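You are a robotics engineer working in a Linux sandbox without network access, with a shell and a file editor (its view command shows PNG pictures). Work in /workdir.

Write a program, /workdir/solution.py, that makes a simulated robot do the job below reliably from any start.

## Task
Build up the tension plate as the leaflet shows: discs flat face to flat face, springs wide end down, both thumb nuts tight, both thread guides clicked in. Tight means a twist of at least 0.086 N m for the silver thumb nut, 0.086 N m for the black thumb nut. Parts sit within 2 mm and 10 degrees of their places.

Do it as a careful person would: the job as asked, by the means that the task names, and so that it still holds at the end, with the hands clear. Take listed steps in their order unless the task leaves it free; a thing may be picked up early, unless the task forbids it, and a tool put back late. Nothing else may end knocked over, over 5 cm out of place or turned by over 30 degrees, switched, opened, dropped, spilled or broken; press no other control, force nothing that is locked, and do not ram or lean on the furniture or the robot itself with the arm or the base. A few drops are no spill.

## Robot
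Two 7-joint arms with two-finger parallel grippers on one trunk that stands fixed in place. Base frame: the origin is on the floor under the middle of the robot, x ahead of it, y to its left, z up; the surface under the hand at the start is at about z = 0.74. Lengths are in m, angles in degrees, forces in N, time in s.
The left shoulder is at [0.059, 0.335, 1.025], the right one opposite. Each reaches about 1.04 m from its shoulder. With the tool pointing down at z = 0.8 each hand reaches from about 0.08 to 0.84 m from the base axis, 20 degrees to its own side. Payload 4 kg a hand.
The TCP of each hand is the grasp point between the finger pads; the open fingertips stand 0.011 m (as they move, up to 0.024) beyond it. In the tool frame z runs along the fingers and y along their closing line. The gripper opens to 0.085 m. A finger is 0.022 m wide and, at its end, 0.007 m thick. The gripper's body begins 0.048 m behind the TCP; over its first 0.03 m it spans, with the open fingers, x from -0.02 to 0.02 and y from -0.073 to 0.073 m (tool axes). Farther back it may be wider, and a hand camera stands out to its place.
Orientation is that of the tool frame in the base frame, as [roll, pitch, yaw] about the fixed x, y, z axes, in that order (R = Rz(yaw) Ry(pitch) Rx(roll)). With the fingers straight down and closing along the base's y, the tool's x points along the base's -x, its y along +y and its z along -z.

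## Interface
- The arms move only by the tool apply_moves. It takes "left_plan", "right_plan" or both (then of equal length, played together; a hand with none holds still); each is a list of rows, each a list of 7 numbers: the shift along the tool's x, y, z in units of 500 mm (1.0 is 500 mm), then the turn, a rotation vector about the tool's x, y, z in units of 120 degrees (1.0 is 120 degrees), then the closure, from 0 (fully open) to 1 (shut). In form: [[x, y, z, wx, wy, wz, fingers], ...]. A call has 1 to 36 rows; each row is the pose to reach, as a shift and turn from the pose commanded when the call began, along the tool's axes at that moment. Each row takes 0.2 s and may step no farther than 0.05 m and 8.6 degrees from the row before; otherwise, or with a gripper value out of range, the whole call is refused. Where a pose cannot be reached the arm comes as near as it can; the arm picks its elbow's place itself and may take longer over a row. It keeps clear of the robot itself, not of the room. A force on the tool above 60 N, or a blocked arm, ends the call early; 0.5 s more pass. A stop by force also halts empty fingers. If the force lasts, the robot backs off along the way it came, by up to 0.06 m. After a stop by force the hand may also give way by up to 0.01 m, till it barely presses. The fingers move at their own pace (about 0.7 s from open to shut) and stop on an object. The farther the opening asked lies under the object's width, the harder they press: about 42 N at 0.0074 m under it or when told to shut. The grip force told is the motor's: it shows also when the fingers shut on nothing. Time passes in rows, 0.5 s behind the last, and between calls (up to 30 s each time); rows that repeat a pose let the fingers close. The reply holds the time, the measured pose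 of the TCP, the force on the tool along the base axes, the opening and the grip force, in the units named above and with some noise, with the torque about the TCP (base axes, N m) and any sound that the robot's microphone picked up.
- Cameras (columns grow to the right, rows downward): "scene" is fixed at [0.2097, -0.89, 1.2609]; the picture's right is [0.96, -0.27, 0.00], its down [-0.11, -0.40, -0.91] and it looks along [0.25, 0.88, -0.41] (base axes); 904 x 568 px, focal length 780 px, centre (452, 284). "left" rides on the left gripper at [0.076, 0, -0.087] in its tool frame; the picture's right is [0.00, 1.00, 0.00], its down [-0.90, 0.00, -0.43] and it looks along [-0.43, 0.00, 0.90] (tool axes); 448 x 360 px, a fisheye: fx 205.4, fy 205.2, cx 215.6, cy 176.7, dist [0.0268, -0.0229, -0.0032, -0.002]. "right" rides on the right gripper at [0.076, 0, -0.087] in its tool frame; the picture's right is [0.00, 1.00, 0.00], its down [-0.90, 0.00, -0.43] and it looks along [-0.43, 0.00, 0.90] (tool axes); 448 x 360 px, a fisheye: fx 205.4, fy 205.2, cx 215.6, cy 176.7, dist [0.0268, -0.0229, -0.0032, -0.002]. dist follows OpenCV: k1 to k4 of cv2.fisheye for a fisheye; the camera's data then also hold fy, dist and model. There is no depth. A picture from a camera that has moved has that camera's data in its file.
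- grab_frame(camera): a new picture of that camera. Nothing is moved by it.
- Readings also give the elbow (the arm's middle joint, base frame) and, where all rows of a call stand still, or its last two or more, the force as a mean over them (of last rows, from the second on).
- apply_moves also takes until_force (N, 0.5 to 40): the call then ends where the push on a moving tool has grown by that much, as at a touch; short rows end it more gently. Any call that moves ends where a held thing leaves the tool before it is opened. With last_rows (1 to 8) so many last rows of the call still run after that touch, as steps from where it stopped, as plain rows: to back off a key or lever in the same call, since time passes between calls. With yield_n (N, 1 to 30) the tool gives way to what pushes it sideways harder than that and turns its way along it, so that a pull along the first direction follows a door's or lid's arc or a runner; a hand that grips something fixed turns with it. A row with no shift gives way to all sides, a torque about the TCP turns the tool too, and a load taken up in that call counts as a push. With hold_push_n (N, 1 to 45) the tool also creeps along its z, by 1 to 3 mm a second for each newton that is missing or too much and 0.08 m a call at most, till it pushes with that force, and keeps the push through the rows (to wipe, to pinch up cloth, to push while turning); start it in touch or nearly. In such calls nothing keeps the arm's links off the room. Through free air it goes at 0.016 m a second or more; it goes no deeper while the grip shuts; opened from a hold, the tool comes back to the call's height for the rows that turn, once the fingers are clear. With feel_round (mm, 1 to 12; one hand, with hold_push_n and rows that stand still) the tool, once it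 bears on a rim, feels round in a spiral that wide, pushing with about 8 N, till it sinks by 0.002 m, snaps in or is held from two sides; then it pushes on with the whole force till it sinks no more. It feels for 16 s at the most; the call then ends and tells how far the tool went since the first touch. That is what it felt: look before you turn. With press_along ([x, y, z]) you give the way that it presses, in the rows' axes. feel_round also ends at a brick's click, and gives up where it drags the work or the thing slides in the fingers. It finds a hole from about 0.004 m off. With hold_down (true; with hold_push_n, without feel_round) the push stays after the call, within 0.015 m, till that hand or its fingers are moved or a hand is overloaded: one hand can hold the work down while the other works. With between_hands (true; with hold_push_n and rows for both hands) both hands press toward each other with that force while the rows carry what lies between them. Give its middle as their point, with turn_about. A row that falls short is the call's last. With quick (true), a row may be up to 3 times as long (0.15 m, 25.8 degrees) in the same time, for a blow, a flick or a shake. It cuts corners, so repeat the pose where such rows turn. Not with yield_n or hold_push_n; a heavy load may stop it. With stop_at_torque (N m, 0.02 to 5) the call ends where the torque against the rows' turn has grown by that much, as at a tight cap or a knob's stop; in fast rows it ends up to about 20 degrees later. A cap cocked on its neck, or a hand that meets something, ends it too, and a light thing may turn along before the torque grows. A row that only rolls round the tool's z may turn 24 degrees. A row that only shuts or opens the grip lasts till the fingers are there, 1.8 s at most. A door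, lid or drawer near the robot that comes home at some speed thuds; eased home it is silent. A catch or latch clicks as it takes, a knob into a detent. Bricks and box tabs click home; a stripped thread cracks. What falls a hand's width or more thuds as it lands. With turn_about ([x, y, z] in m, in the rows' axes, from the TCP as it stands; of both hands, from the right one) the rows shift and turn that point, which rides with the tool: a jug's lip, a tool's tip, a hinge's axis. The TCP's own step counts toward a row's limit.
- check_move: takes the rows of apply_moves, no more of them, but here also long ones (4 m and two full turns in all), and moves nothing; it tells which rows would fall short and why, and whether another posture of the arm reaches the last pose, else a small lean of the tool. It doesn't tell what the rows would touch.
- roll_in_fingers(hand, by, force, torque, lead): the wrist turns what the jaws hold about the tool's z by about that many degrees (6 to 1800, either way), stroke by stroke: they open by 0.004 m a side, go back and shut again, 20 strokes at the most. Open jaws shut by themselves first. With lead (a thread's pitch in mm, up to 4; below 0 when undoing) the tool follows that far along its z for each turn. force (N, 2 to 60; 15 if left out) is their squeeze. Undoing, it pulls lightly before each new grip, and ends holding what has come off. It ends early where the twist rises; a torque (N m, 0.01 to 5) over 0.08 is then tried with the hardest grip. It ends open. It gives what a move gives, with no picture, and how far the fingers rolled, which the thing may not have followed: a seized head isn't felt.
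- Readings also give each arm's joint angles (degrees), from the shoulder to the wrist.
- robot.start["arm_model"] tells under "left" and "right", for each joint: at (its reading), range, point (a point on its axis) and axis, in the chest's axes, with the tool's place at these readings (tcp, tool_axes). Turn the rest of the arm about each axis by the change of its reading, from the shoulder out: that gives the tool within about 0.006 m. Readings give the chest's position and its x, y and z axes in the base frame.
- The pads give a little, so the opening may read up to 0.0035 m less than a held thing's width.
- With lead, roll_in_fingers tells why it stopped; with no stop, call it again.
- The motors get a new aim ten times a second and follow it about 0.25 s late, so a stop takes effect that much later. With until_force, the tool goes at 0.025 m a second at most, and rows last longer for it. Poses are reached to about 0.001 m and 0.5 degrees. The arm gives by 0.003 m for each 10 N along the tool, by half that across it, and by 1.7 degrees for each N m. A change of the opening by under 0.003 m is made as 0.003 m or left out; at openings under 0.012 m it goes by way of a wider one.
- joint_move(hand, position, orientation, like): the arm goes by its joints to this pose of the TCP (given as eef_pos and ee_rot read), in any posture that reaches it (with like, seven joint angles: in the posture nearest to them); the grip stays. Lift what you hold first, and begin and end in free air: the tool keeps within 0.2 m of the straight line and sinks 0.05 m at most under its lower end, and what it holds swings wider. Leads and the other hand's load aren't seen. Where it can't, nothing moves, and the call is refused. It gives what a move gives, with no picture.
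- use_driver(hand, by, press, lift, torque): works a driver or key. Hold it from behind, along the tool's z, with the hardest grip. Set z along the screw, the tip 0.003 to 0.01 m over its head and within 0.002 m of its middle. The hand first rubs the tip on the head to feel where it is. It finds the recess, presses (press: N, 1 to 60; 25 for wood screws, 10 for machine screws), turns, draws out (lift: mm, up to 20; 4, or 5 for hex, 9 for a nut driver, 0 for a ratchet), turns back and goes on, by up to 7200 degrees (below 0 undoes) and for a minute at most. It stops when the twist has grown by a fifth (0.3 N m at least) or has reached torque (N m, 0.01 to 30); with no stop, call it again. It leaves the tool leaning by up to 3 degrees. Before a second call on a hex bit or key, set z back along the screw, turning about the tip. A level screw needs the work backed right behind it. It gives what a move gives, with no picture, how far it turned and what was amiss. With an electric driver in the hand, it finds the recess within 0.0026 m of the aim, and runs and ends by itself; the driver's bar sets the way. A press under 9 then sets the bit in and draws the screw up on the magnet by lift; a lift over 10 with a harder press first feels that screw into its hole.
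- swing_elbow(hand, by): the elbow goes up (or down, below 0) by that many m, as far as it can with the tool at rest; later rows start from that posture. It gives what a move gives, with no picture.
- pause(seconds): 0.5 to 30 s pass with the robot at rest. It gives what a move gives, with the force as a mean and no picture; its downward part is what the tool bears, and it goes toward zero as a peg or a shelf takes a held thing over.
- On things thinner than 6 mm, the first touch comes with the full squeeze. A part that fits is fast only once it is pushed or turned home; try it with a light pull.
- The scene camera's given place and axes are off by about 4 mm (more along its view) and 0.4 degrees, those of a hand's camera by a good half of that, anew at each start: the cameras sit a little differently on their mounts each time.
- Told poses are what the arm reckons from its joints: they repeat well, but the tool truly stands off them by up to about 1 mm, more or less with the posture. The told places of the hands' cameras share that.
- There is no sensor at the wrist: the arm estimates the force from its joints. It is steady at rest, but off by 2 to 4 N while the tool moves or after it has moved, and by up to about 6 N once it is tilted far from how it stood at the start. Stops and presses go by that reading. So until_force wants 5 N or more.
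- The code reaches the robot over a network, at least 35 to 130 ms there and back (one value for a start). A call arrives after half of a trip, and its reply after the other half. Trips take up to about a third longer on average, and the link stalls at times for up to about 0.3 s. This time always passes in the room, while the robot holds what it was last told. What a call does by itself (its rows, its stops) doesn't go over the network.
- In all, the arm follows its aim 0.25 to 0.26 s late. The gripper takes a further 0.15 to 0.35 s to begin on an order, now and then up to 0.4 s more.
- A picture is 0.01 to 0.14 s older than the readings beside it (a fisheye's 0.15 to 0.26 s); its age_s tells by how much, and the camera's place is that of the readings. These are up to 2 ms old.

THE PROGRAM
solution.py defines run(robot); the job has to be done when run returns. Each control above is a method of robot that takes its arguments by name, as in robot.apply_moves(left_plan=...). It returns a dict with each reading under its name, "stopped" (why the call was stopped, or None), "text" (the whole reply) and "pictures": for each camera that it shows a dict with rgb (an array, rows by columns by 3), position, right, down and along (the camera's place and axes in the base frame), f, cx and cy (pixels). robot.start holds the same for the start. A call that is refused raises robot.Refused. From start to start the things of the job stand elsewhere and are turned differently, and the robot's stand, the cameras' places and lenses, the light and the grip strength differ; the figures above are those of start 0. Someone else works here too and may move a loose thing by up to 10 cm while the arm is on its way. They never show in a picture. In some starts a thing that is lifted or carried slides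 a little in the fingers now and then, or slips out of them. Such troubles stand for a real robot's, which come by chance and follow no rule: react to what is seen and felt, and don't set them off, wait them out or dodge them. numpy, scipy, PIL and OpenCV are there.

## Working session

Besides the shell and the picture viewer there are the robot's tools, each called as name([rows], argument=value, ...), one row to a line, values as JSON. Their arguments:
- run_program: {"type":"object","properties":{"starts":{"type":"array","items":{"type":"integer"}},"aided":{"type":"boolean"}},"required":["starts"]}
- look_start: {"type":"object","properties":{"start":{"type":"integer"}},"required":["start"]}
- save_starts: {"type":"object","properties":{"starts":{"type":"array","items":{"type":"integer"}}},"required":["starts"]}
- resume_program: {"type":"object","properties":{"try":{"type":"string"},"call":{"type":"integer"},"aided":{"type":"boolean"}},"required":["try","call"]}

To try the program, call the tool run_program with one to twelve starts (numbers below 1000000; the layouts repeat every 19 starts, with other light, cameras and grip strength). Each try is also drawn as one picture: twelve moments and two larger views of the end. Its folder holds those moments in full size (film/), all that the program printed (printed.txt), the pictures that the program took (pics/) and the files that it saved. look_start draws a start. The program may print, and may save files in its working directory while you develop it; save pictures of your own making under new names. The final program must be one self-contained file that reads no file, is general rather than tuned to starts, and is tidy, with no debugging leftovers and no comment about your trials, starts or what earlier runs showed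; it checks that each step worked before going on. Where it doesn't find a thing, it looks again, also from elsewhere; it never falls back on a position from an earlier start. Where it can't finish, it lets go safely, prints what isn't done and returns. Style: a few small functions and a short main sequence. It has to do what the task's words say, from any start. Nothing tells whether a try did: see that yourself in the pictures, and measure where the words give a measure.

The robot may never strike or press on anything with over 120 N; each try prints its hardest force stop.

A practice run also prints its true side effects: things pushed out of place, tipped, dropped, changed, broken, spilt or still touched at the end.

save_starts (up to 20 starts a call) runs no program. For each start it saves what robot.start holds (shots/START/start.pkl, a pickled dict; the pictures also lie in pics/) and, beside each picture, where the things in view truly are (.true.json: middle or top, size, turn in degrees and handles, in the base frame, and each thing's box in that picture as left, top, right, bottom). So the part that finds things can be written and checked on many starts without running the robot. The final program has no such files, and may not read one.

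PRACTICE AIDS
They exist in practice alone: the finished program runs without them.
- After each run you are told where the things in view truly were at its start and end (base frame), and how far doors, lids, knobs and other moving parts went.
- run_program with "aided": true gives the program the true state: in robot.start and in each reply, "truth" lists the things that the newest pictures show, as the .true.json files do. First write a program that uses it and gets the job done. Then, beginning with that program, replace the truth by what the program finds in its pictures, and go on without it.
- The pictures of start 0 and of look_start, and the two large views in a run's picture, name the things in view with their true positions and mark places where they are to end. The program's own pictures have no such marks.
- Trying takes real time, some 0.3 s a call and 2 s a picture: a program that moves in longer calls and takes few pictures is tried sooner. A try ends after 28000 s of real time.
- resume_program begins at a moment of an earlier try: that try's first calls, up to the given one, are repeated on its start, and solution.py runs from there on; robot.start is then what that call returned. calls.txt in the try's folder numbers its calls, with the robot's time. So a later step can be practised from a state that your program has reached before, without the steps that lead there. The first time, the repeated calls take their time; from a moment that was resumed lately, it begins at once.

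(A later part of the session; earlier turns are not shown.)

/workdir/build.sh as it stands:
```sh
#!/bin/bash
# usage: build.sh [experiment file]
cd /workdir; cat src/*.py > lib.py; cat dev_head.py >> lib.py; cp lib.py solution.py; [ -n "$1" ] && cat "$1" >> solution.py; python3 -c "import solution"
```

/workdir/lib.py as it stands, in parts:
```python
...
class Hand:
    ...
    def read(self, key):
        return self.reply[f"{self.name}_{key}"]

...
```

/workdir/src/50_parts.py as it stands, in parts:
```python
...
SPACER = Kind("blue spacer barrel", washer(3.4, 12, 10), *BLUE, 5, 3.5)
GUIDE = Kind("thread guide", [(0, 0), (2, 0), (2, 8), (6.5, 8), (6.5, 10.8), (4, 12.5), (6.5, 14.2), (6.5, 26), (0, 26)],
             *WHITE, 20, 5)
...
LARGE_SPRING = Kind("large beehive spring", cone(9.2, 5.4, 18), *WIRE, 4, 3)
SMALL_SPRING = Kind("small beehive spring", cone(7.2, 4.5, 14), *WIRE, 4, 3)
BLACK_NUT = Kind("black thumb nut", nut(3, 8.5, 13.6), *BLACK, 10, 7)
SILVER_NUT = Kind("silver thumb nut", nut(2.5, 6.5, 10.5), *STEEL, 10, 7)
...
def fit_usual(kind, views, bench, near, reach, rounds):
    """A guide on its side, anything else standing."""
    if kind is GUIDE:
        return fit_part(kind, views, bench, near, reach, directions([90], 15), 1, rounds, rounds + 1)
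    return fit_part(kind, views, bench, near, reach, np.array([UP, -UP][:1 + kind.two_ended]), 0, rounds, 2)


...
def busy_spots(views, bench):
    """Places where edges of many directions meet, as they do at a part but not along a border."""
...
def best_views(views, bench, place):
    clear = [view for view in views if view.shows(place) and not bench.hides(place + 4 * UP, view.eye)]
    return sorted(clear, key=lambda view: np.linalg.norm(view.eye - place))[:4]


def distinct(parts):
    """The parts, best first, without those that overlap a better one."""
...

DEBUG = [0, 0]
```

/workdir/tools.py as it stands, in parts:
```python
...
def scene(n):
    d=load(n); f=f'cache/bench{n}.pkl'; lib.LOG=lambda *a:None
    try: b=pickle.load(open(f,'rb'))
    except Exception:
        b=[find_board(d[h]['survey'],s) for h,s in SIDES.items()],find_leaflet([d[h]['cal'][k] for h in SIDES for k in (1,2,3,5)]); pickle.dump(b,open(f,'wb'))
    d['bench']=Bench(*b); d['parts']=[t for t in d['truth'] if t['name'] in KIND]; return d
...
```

```bash
cd /workdir && cat src/60_grips.py tools.py
```

```text
# ---------------------------------------------------------------- room for the hand, and grips

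def shell(low, high, spacing):
    """Points all over the outside of a block."""
    points = grid(*[np.linspace(a, b, int(np.ceil((b - a) / spacing)) + 1) for a, b in zip(low, high)])
    return points[(np.isclose(points, low) | np.isclose(points, high)).any(1)]


@cache
def hand_points(inner, outer):
    """Points on the hand in its tool frame, with the fingers anywhere between two openings."""
    tip, a, b = fingertip(inner), inner / 2, outer / 2
    finger = np.vstack([shell((-10, a, tip - 1), (10, b + 7, tip), 5), shell((-11, a, tip - 30), (11, b + 8.5, tip - 2), 6),
                        shell((-14, b, tip - 45), (14, b + 22, tip - 30), 12),
                        shell((-20, b, tip - 65), (20, min(b + 40, 75), tip - 45), 20),
                        shell((-20, 0, -80), (20, min(b + 56, 76), tip - 65), 20)])
    barrel = [ring(10, 0)[::2] * (4.3 if z > -250 else 6.5) + UP * z for z in range(-75, -380, -25)]
    return np.vstack([finger, finger * [1, -1, 1], *barrel, shell((-58, -22, -130), (-38, 22, -76), 20),
                      shell((40, -18, -120), (104, 18, -74), 18), shell((40, -27, -182), (90, 27, -138), 25)])


def room(bench, pose, inner, outer, but=None):
    """The least gap between the hand in a pose and the things around it."""
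    return bench.gap(pose.frame.outer(hand_points(inner, outer)), but).min()


def way_to(hand, bench, pose):
    """The corners of a way there: straight where there is room for that."""
    straight = all(room(bench, p, FULL_OPEN, FULL_OPEN) > 6 for p in line(hand.pose, pose, 12))
    return [pose] if straight and not hand.held else detour(hand.pose, pose)


def look_closely(hand, bench, place):
    """Views of a place from above and from three sides, as near as there is room for."""
    def nearest(yaw, offset):
        shifts = sorted(product(range(0, 161, 20), range(45, 200, 15)), key=lambda s: 0.8 * s[0] + s[1])
        for back, height in shifts:
            pose = Pose(place * [1, 1, 0] + about("z", yaw) @ [*offset, height] - [back, 0, 0], yaw)
            if room(bench, pose, FULL_OPEN, FULL_OPEN) > 8:
                return 0.8 * back + height, pose
    tours = [[nearest(yaw * hand.side, offset) for offset in ((76, 0), (30, 65), (30, -65), (0, 0))] for yaw in (90, 45, 135, 180)]
    views, hand.opening = [], FULL_OPEN
    for _, pose in min(tours, key=lambda tour: sum(cost for cost, _ in tour) + 0.3 * abs(tour[0][1].yaw - 90 * hand.side)):
        hand.follow(way_to(hand, bench, pose))
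        views.append(hand.look())
    return views


@dataclass
class Grip:
    """How to take a part: the pose, the width it has there, the opening to come with, and the way out and in."""
    pose: Pose
    width: float
    opening: float
    way: np.ndarray


def own_yaw(hand, yaw):
    """The same heading within the turn that this wrist can make."""
    return hand.side * ((yaw * hand.side + 20) % 360 - 20)


def way_out(bench, part, pose, width, opening):
    """A direction along which the hand has room to come in and to leave with the part, or None."""
    least = min(bench.gap(part.rims, part.centre).min(), 1) - 0.2
    slants = [(0, 0), (0.4, 0), (-0.4, 0), (0, 0.4), (0, -0.4)]
    for way in [-pose.frame.axes[:, 2]] + [unit(np.array([*slant, 1])) for slant in slants]:
        shifts = [way * 4, way * 8, way * 13, way * 25, way * 25 + UP * 25, way * 25 + UP * 70]
        if all(bench.gap(part.rims + shift, part.centre).min() > least and
               room(bench, pose.moved(shift), width, opening, part.centre) > 1 for shift in shifts):
            return way


def grips(hand, bench, part, options):
    """The grips with room for the hand, best first, from options (cost, yaw, tilt, offset and depth in the pads)."""
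    kind, reached = part.kind, {}
    for _, yaw, tilt, offset, depth, play in sorted((cost + 1.5 * (7 - play), *rest, play)
                                                    for cost, *rest in options for play in (7, 4, 2.5)):
        pose = Pose(np.zeros(3), yaw, tilt)
        ends = abs(pose.frame.axes[:, 1] @ part.axis) > 0.7
        width, waist = (kind.height, 0) if ends else (kind.width, kind.waist)
        pose.place = part.centre + waist * part.axis - pose.frame.axes @ [offset, 0, fingertip(width) - depth]
        opening = round(width + 2 * play)
        if reached.get((yaw, tilt), True) and room(bench, pose, width, opening + play, part.centre) > 0.7:
            way = way_out(bench, part, pose, width, opening + play)
            if way is not None:
                reached[yaw, tilt] = hand.reaches(detour(hand.pose, pose.moved(25 * way)) + [pose])
                if reached[yaw, tilt]:
                    yield Grip(pose, width, opening, way)


def straight_options(hand, part, offsets):
    """Ways to take a standing part from straight above."""
    depths = np.arange(part.kind.depth, 0.9, -0.7)
    return [(abs(yaw - 90) / 20 + 2 * abs(offset) + 3 * (depths[0] - depth), yaw * hand.side, 0, offset, depth)
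            for yaw, offset, depth in product(range(15, 271, 15), offsets, depths)]


def heading(axis):
    return np.degrees(np.arctan2(axis[1], axis[0]))


def guide_options(hand, part):
    """Ways to take a lying guide so that a quarter turn of the hand, camera up, stands it on its pin."""
    return [(abs(tilt - 25), own_yaw(hand, heading(part.axis) + 180), tilt, offset, depth)
            for tilt, offset, depth in ((25, 2, 2.2), (33, 4, 2.2), (42, 6, 2.5))]


def standing_tilt(part, pose, sense):
    """The tilt at which a hand that took the part in this pose would hold it the right way up."""
    x, _, z = part.axis @ pose.frame.axes * (sense if part.kind.two_ended else np.sign(part.axis[2]) or 1)
    return -np.degrees(np.arctan2(x, -z))


def any_options(hand, part, sense):
    """Ways to take a part that lies badly; better those that leave the least to do once it is set down."""
    options = []
    if abs(part.axis[2]) > 0.98:
        yaws = [(0, yaw * hand.side) for yaw in range(15, 271, 15)]
    else:
        turns = (0, 90, 180, 270) if abs(part.axis[2]) < 0.25 else (0, 180)
        yaws = [(abs(skew) + (turn % 180) / 6, own_yaw(hand, heading(part.axis) + turn + skew))
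                for turn in turns for skew in (0, -8, 8, -16, 16)]
    for (cost, yaw), tilt in product(yaws, range(-50, 41, 10)):
        if part.kind is not GUIDE:
            wanted = standing_tilt(part, Pose(np.zeros(3), yaw, tilt), sense)
            cost += 0.8 * abs(wanted - np.clip(wanted, *LAYING_TILTS)) + 0.1 * abs(wanted)
        for offset, depth in product((0, -4, 4, -7, 7), part.kind.depth * np.array([1, 0.7, 0.35])):
            options.append((cost + 0.25 * abs(tilt) + abs(yaw - 110 * hand.side) / 30 + 1.5 * abs(offset)
                            + 12 * (1 - depth / part.kind.depth), yaw, tilt, offset, depth))
    return options


LAYING_TILTS = -62, 30
from lib import *
import lib,pickle,glob,sys,time
def load(n):
    f=sorted(glob.glob(f'runs/00[567]_start{n}/data.pkl'))[-1]; d=pickle.load(open(f,'rb'))
    for h in SIDES:
        o,yaw=d[h]['plate']; F=d[h]['plate']=Frame(o*1000,about('z',yaw)); m=d[h]['mount']=np.r_[d[h]['mount'][:3]*1000,np.degrees(d[h]['mount'][3:])]
        for k in('cal','survey'): d[h][k]=[View(p,t,m,F) for p,t,_ in d[h][k]]
    o=d['left']['plate'].origin; T=d['T']=Frame(np.array([round((o[0]+20)/50)*50-20,round(o[1]/50)*50,740.]),np.eye(3))
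    seen=[]
    for t in d['truth']:
        t['c']=T.inner(np.array(t['centre'])*1000)
        if not any(u['name']==t['name'] and np.linalg.norm(u['c']-t['c'])<5 for u in seen): seen.append(t)
    d['truth']=seen; d['views']=d['right']['survey']+d['left']['survey']; d['cal']=d['right']['cal']+d['left']['cal']
    return d
def ortho(v,c,w,h,z,res):
    P=grid(np.arange(c[0]+h,c[0]-h,-res),np.arange(c[1]+w,c[1]-w,-res),[z]).reshape(len(np.arange(c[0]+h,c[0]-h,-res)),-1,3)
    return v.sample(v.rgb,P),P
def mosaic(V,c=(-40,0),w=560,h=200,z=5,res=1.25):
    best=None
    for v in V:
        im,P=ortho(v,c,w,h,z,res); d=P-v.eye; s=-d[...,2]/(d**2).sum(-1)*v.shows(P)
        if best is None: best=s;out=im
        else: k=s>best; out[k]=im[k]; best=np.maximum(best,s)
    return out
def save(f,im): cv2.imwrite(f,np.clip(im,0,255).astype(np.uint8)[:,:,::-1])
def tile(ims,n):
    H=max(i.shape[0] for i in ims);W=max(i.shape[1] for i in ims)
    ims=[np.pad(i,((0,H-i.shape[0]),(0,W-i.shape[1]),(0,0))) for i in ims]; ims+= [ims[0]*0]*(-len(ims)%n)
    return np.vstack([np.hstack(ims[i:i+n]) for i in range(0,len(ims),n)])
def label(im,t):
    im=np.ascontiguousarray(np.clip(im,0,255).astype(np.uint8)); cv2.putText(im,str(t),(4,16),0,.5,(255,0,0),1); return im
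def crop(v,P,r=30,k=5):
    u=v.project(np.array(P,float)); M=np.array([[1/k,0,u[0]-r],[0,1/k,u[1]-r]])
    return cv2.warpAffine(v.rgb,M,(int(2*r*k),int(2*r*k)),flags=cv2.INTER_CUBIC|cv2.WARP_INVERSE_MAP),lambda Q:((v.project(np.asarray(Q))-u+r)*k)
def zoom(v,box=(165,170,265,270),k=3):
    x0,y0,x1,y1=box; return cv2.resize(v.rgb[y0:y1,x0:x1],None,fx=k,fy=k,interpolation=cv2.INTER_CUBIC)
KIND={k.name:k for k in KINDS}
def scene(n):
    d=load(n); f=f'cache/bench{n}.pkl'; lib.LOG=lambda *a:None
    try: b=pickle.load(open(f,'rb'))
    except Exception:
        b=[find_board(d[h]['survey'],s) for h,s in SIDES.items()],find_leaflet([d[h]['cal'][k] for h in SIDES for k in (1,2,3,5)]); pickle.dump(b,open(f,'wb'))
    d['bench']=Bench(*b); d['parts']=[t for t in d['truth'] if t['name'] in KIND]; return d
def nearest(V,p,bench,k=4):
    p=np.array(p,float); return sorted((v for v in V if v.shows(p) and not bench.hides(p,v.eye)),key=lambda v:np.linalg.norm(v.eye-p))[:k]
def draw(v,part,r=24,k=3,txt=''):
    im,P=crop(v,part.centre,r,k); im=label(im,txt); t=unit(v.eye-part.centre); i=int(round(np.degrees(np.arccos(np.clip(t@part.axis,-1,1)))/5))
    p,_,w,_=(a[i] for a in part.kind.looks)
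    for u in P(part.centre+p[w>0]@basis(part.axis,t)): cv2.circle(im,(int(round(u[0])),int(round(u[1]))),0,(255,0,255),-1)
    return im
```

```bash
cd /workdir && cat exp3.py && cat t7.py && ls runs && ls runs/011* && cat start0/pics/*.true.json 2>/dev/null | head -50; ls shots | head -30
```

```text
def tip(w): return (11+np.sqrt(57.15**2-(w/MM/2-5.7)**2)-43.7)*MM
def run(robot):
    robot=Spy(robot); hs={}; pics=[]
    for n in SIDES:
        h=hs[n]=Hand(robot,n); h.mount=np.array(CAL[n][0]); h.plate=Frame(np.array(CAL[n][1]),CAL[n][2]); h.plate.origin[2]=.7399
        h.go_home(); h.true=Frame(np.array([.48,.05,.74]),0)
    R,L=hs['right'],hs['left']
    def T(name,k=0): return [t for t in T0 if t[0]==name][k]
    def guide(h,k):
        t=T('thread guide',k); loc=h.true.local(np.r_[t[1][:2],.7465]); P=h.plate.world(loc)
        yaw=(t[2]-180)%360-(360 if h.side<0 else 0); a=about('z',t[2])@[1,0,0]; F=P-a*5*MM
        A=tool_axes(yaw,25); corner=F+a*21*MM-UP*5.5*MM
        G=corner-A[:,0]*11*MM-A[:,2]*(tip(13*MM)-1.5*MM)
        h.opening=26*MM; h.go(h.aim*[0,0,1]+G*[1,1,0],yaw,0); h.go(G+UP*.06,yaw,25); h.go(G,step=15*MM)
        h.fingers(0); held=(F-h.place)@h.axes; LOG('held',held/MM); h.go(G+UP*.16)
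        H=h.plate.world(HOLES[0 if h.side>0 else 1]); B=tool_axes(90*h.side,-65); Q=H-B@held
        h.go(h.aim,90*h.side,0); h.go(Q+UP*.1,90*h.side,-65); h.go(Q+UP*.011)
        ok=h.go(Q+UP*MM,step=3*MM,until_force=8); LOG('guide',ok,(h.place-Q)/MM)
        if (h.place-Q)[2]>4*MM:
            ok=h.play([(h.aim,h.aim_axes)]*3,hold_push_n=8,feel_round=3,press_along=list(-UP@h.aim_axes)); LOG('guide',ok,(h.place-Q)/MM)
        h.fingers(24*MM); h.go(h.aim-B[:,2]*.03); h.go(h.aim+UP*.08); h.opening=0; h.go(H+UP*.1,h.yaw,0)
        top=H+UP*(18*MM+tip(0)); h.go(top+UP*.008)
        for f in (10,20,30):
            h.go(top-UP*.012,step=2*MM,until_force=f,rest=0); LOG('press',f,(h.place-top)/MM)
            h.go(top+UP*.005)
        h.go(top+UP*.1); pics.append(h.look()); h.go_home()
    def ring(h,name,k,D,post,top,floor,grip_up,nut=0):
        t=T(name,k); loc=h.true.local(np.r_[t[1][:2],t[4][0]]); P=h.plate.world(loc); H=t[4][1]-t[4][0]
        yaw=90*h.side; off=tip(D)+grip_up
        h.opening=D+14*MM; h.go(P*[1,1,0]+UP*.88,yaw,0)
        h.go(P+UP*off,step=25*MM); LOG(name,'closing'); h.fingers(0); h.go(P*[1,1,0]+UP*.88)
        Q=h.plate.world(np.array([0,post,top])*MM)
        h.go(Q+UP*(off+.02),yaw); h.go(Q+UP*(off+.003)); pics.append(h.look())
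        ok=h.go(h.plate.world(np.array([0,post,floor-1])*MM)+UP*off,step=5*MM,until_force=9)
        LOG(name,'bottom at',h.plate.local(h.place-UP*off)/MM,ok)
        if nut:
            for i in range(5):
                r=h.call('roll_in_fingers',by=1800,lead=nut,torque=.12); LOG('nut',r['text'],h.plate.local(h.place-UP*off)/MM,{k:v for k,v in r.items() if not k.startswith(('left','right','chest','truth','text'))}); pics.append(h.look())
                if r['stopped']: break
            h.find_angles(0,h.yaw)
        h.fingers(D+8*MM); h.go(Q*[1,1,0]+UP*.88); pics.append(h.look())
    ring(R,'blue spacer barrel',0,24*MM,-33,82,34,2*MM); R.go_home()
    guide(R,1); guide(L,0)
    ring(R,'red felt washer',0,20*MM,-33,82,44,0.5*MM)
    ring(R,'large tension disc',0,30*MM,-33,82,46,-3*MM)
    ring(R,'large tension disc',1,30*MM,-33,82,50,0*MM)
    ring(R,'large spring seat',0,20*MM,-33,82,52,1*MM)
    ring(R,'large beehive spring',0,19*MM,-33,82,57,1*MM)
    ring(R,'black thumb nut',0,28*MM,-33,82,76,4*MM,1.0); R.go_home()
    ring(L,'white felt washer',0,15*MM,33,68,35,0.5*MM)
    ring(L,'small tension disc',0,22.5*MM,33,68,39,-3*MM)
    ring(L,'small tension disc',1,22.5*MM,33,68,41,0*MM)
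    ring(L,'small spring seat',0,15*MM,33,68,43,1*MM)
    ring(L,'small beehive spring',0,15*MM,33,68,47,1*MM)
    ring(L,'silver thumb nut',0,21*MM,33,68,62,4*MM,.8); L.go_home()
    DUMP('pics',RAW(pics))
from tools import *
import collections
acc=collections.defaultdict(list); OFF=np.arange(-2,2.01,.25)
for n in map(int,sys.argv[1:]):
    d=scene(n); B=d['bench']
    for t in d['parts']:
        k=KIND[t['name']]; V=nearest(d['views']+d['cal'],t['c'],B,5)
        if k is GUIDE: p=fit_part(k,V,B,t['c'],3,directions([90],10),1)
        elif t['tilt'] in (0,180): p=fit_part(k,V,B,t['c'],4,np.array([UP,-UP]) if 'disc' in k.name else UP[None],0)
        else: continue
        for v in V:
            to=unit(v.eye-p.centre); i=int(round(np.degrees(np.arccos(np.clip(to@p.axis,-1,1)))/5)); L,D,W,_=(a[i] for a in k.looks); F=basis(p.axis,to)
            for l,dd,w in zip(L,D,W):
                if w<.3: continue
                r=np.hypot(*l[:2]); circle=abs(dd[2])<1e-3
                key=(k.name+('v' if p.axis[2]<-.5 else ''),'o' if circle else '|',round(float(r),1) if circle else round(float(r)),round(float(l[2]+k.height/2),1) if circle else 0)
                nrm=np.array([0,0,1.]) if circle and k is GUIDE else np.r_[l[:2]/r,0]
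                P=p.centre+(l+OFF[:,None]*nrm)@F
                if not v.shows(P[8]) or B.hides(P[8],v.eye): continue
                px=v.project(P); u,w_=unit(v.project(P[8]+.1*dd@F)-px[8])
                acc[key].append(lookup(v.edges,2*px+.5)@[w_*w_-u*u,-2*u*w_])
for key in sorted(acc):
    m=np.mean(acc[key],0)
    if len(acc[key])>60: print(key,len(acc[key]),f'at0 {m[8]:.2f} best {m.max():.2f} @ {OFF[m.argmax()]}')
002_start6
003_start6
004_start0
004_start17
004_start18
004_start5
005_start18
005_start5
006_start0
006_start1
006_start2
006_start3
006_start4
006_start6
006_start7
006_start8
006_start9
007_start10
007_start11
007_start12
007_start13
007_start14
007_start15
007_start16
007_start17
008_start1
009_start1
010_start1
011_start1
calls.txt
film
film.png
log.txt
printed.txt
solution.py
0
1
10
11
12
13
14
15
16
17
18
2
3
4
5
6
7
8
9
```

View /workdir/start0/pics/000_scene.png

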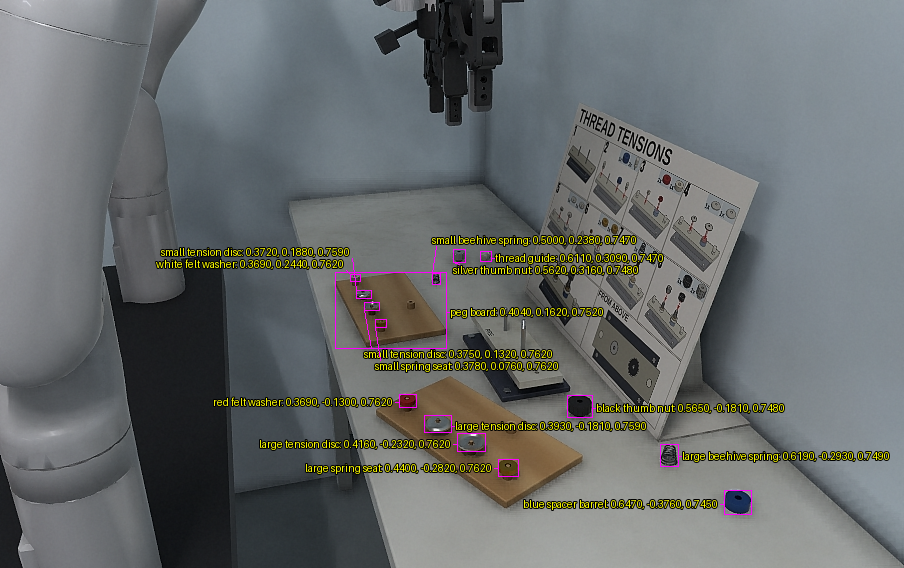

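```bash
cd /workdir && cat exp_survey.py | head -30 && python3 - <<'E'
import re
s=open('src/50_parts.py').read()
s=s.replace('''DEBUG = [0, 0]''','''def sightings(kind, views, bench, spots, reach):
    """Where among the spots the pictures may show a kind, best first."""
    seen = [(spot, best_views(views, bench, spot)) for spot in spots]
    rough = distinct(fit_usual(kind, near, bench, spot, reach, 0) for spot, near in seen if near)
    seen = [(part.centre, best_views(views, bench, part.centre) or views) for part in rough[:8] if part.score > 0]
    return distinct(fit_usual(kind, near, bench, spot, 4, 3) for spot, near in seen)


DEBUG = [0, 0]''')
open('src/50_parts.py','w').write(s)
s=open('tools.py').read()
s=s.replace("KIND={k.name:k for k in KINDS}","KINDS=[k for k in vars(lib).values() if isinstance(k,Kind)]\nKIND={k.name:k for k in KINDS}")
open('tools.py','w').write(s)
E
./build.sh; cat > t10.py <<'E'
from tools import *
for n in map(int,sys.argv[1:]):
    d=scene(n); B=d['bench']; V=d['views']+d['cal']; t0=time.time()
    spots=busy_spots(V,B); spots=[s for s in spots if np.linalg.norm(B.pegs[:,:2]-s[:2],axis=1).min()>18]
    t1=time.time(); out=[]
    for k in (SPACER,BLACK_NUT,LARGE_SPRING,SMALL_SPRING,SILVER_NUT,GUIDE):
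        S=sightings(k,V,B,spots,8); T=[t for t in d['parts'] if t['name']==k.name]
        txt=' '.join(('*' if any(np.linalg.norm(t['c'][:2]-p.centre[:2])<9 for t in T) else '')+f'{p.score:.2f}' for p in S[:4])
        out.append(k.name.split()[0][:3]+k.name.split()[-1][:3]+f'({len(T)}) '+txt)
        for p in S[:1]:
            if p.score>.45: spots=[s for s in spots if np.linalg.norm(s[:2]-p.centre[:2])>k.width/2+6]
    print(n,len(spots),f'{t1-t0:.0f}+{time.time()-t1:.0f}s',' | '.join(out),flush=True)
E
(python3 t10.py 0 1 2 3 4 5 6 7 8 9 > o1 2>&1 &  python3 t10.py 10 11 12 13 14 15 16 17 18 > o2 2>&1; wait); sleep 20; cat o1 o2
```

```text
def run(robot):
    robot = Spy(robot)
    hands = [Hand(robot, n) for n in ("right", "left")]
    over = []
    for h in hands:
        h.go_home(); h.go(h.aim); over.append(h.look())
    plate, score = find_plate(over); LOG("plate", plate, score)
    out = dict(over=RAW(over), plate0=(plate.origin, plate.yaw))
    for h in hands:
        cal = calibrate(h, plate); views = []
        for x, y in ((30, -40), (30, 100), (30, 240), (30, 380), (30,500), (-130, 500), (-130, 380), (-130, 240), (-130, 100), (-130, -40)):
            h.go(plate.world(np.array([x, y * h.side, 150]) * MM), 90 * h.side, 0); views.append(h.look())
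        h.go([0.34, 0.36 * h.side, 1.0], 20 * h.side)
        out[h.name] = dict(cal=RAW(cal), survey=RAW(views), mount=h.mount, plate=(h.plate.origin, h.plate.yaw))
    out["truth"] = list(TRUTH.values())
    DUMP("data", out)
0 59 2+8s blubar(1) *0.97 | blanut(1) *0.77 0.09 0.01 -0.07 | larspr(1) *0.87 0.26 0.26 0.23 | smaspr(1) *0.77 0.24 0.23 0.20 | silnut(1) *0.58 0.18 0.17 0.15 | thrgui(2) *0.36 *0.31 0.24 0.18
1 51 2+6s blubar(1) *0.88 | blanut(1) *0.96 0.09 0.08 | larspr(1) *0.91 0.37 0.25 0.23 | smaspr(1) *0.73 0.32 0.32 0.26 | silnut(1) *0.81 0.35 0.30 0.16 | thrgui(2) *0.45 *0.43 0.27 0.16
2 44 2+6s blubar(1) *0.81 | blanut(1) *0.76 0.08 0.06 | larspr(1) *0.74 0.28 0.27 0.24 | smaspr(1) *0.70 0.28 0.26 0.23 | silnut(1) *0.58 0.24 0.24 0.17 | thrgui(2) *0.40 *0.38 0.23 0.18
3 48 2+6s blubar(1) *0.89 | blanut(1) *0.70 0.10 0.05 | larspr(1) *0.79 0.33 0.24 0.22 | smaspr(1) *0.80 0.25 0.21 0.21 | silnut(1) *0.49 0.28 0.24 0.18 | thrgui(2) *0.46 *0.26 0.18 0.17
4 41 2+6s blubar(1) *0.91 | blanut(1) *0.87 0.11 0.09 | larspr(1) *0.69 0.25 0.22 0.15 | smaspr(1) *0.48 0.24 0.22 0.21 | silnut(1) *0.44 0.35 0.09 0.09 | thrgui(2) *0.50 *0.50 0.13 0.12
5 55 2+6s blubar(1) *0.64 | blanut(1) *0.37 0.09 0.08 | larspr(1) *0.66 0.31 0.21 0.21 | smaspr(1) *0.68 0.27 0.23 0.19 | silnut(1) *0.58 0.28 0.26 0.17 | thrgui(2) *0.32 *0.31 0.21 0.18
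6 88 2+10s blubar(1) *1.03 | blanut(1) *1.00 0.10 0.09 0.03 | larspr(1) *0.82 0.28 0.22 0.21 | smaspr(1) *0.66 0.28 0.27 0.24 | silnut(1) *0.66 0.39 0.35 0.10 | thrgui(2) *0.57 *0.49 0.38 0.23
7 69 2+9s blubar(1) *1.05 | blanut(1) *0.95 0.10 0.10 0.04 | larspr(1) *0.89 0.38 0.24 0.24 | smaspr(1) *0.71 0.38 0.26 0.26 | silnut(1) *0.53 0.34 0.25 0.12 | thrgui(2) *0.47 *0.43 0.27 0.20
8 63 2+8s blubar(1) *0.94 | blanut(1) *0.79 0.14 0.12 0.08 | larspr(1) *0.86 0.27 0.27 0.25 | smaspr(1) *0.75 0.26 0.25 0.22 | silnut(1) *0.70 0.21 0.19 0.15 | thrgui(2) *0.48 *0.34 0.32 0.25
9 77 2+8s blubar(1) *0.90 | blanut(1) *1.04 0.12 0.12 0.06 | larspr(1) *0.68 0.27 0.24 0.23 | smaspr(1) *0.73 0.27 0.26 0.24 | silnut(1) *1.01 0.39 0.28 0.28 | thrgui(2) *0.59 *0.48 0.33 0.17
10 50 2+7s blubar(1) *0.78 | blanut(1) *0.52 0.14 0.08 | larspr(1) *0.78 0.32 0.24 0.22 | smaspr(1) *0.79 0.26 0.25 0.24 | silnut(1) *0.65 0.23 0.18 0.03 | thrgui(2) *0.59 *0.31 0.15 0.14
11 61 2+8s blubar(1) *0.93 | blanut(1) *0.77 0.13 0.10 0.08 | larspr(1) *0.80 0.31 0.24 0.23 | smaspr(1) *0.77 0.33 0.26 0.24 | silnut(1) *0.65 0.28 0.20 0.19 | thrgui(2) *0.44 *0.38 0.24 0.18
12 57 2+6s blubar(1) *0.88 | blanut(1) *0.89 0.16 0.11 0.08 | larspr(1) *0.70 0.25 0.25 0.25 | smaspr(1) *0.83 0.31 0.27 0.27 | silnut(1) *0.77 0.33 0.20 0.16 | thrgui(2) *0.42 *0.38 0.28 0.19
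13 50 2+6s blubar(1) *1.00 | blanut(1) *0.95 0.08 0.08 -0.00 | larspr(1) *0.69 0.39 0.23 0.20 | smaspr(1) *0.84 0.27 0.22 0.22 | silnut(1) *0.47 0.26 0.24 0.20 | thrgui(2) *0.29 *0.28 0.22 0.18
14 70 2+8s blubar(1) *0.83 | blanut(1) *0.75 0.10 0.08 0.05 | larspr(1) *0.77 0.36 0.25 0.22 | smaspr(1) *0.81 0.27 0.26 0.26 | silnut(1) *0.75 0.41 0.33 0.24 | thrgui(2) *0.49 *0.49 0.21 0.18
15 71 2+8s blubar(1) *0.89 | blanut(1) *1.02 0.16 0.10 0.04 | larspr(1) 0.37 0.36 0.27 *0.23 | smaspr(1) *0.79 0.27 0.27 0.27 | silnut(1) *0.75 0.29 0.29 0.25 | thrgui(2) *0.51 *0.33 0.29 0.27
16 48 2+7s blubar(1) *0.90 | blanut(1) *0.84 0.10 0.08 0.07 | larspr(1) *0.80 0.31 0.24 0.22 | smaspr(1) *0.70 0.25 0.23 0.21 | silnut(1) *0.57 0.32 0.29 0.09 | thrgui(2) *0.45 *0.42 0.33 0.18
17 98 2+11s blubar(1) *0.95 | blanut(1) *0.91 0.14 0.10 0.10 | larspr(1) *0.84 0.28 0.27 0.21 | smaspr(1) *0.81 0.27 0.27 0.26 | silnut(1) 0.38 0.30 *0.29 0.14 | thrgui(2) *0.56 *0.39 0.21 0.21
18 59 2+7s blubar(1) *0.97 | blanut(1) *0.22 0.19 0.10 0.10 | larspr(1) *0.80 0.34 0.25 0.24 | smaspr(1) *0.73 0.27 0.27 0.25 | silnut(1) *0.46 0.29 0.23 0.22 | thrgui(2) *0.57 *0.41 0.36 0.25
```

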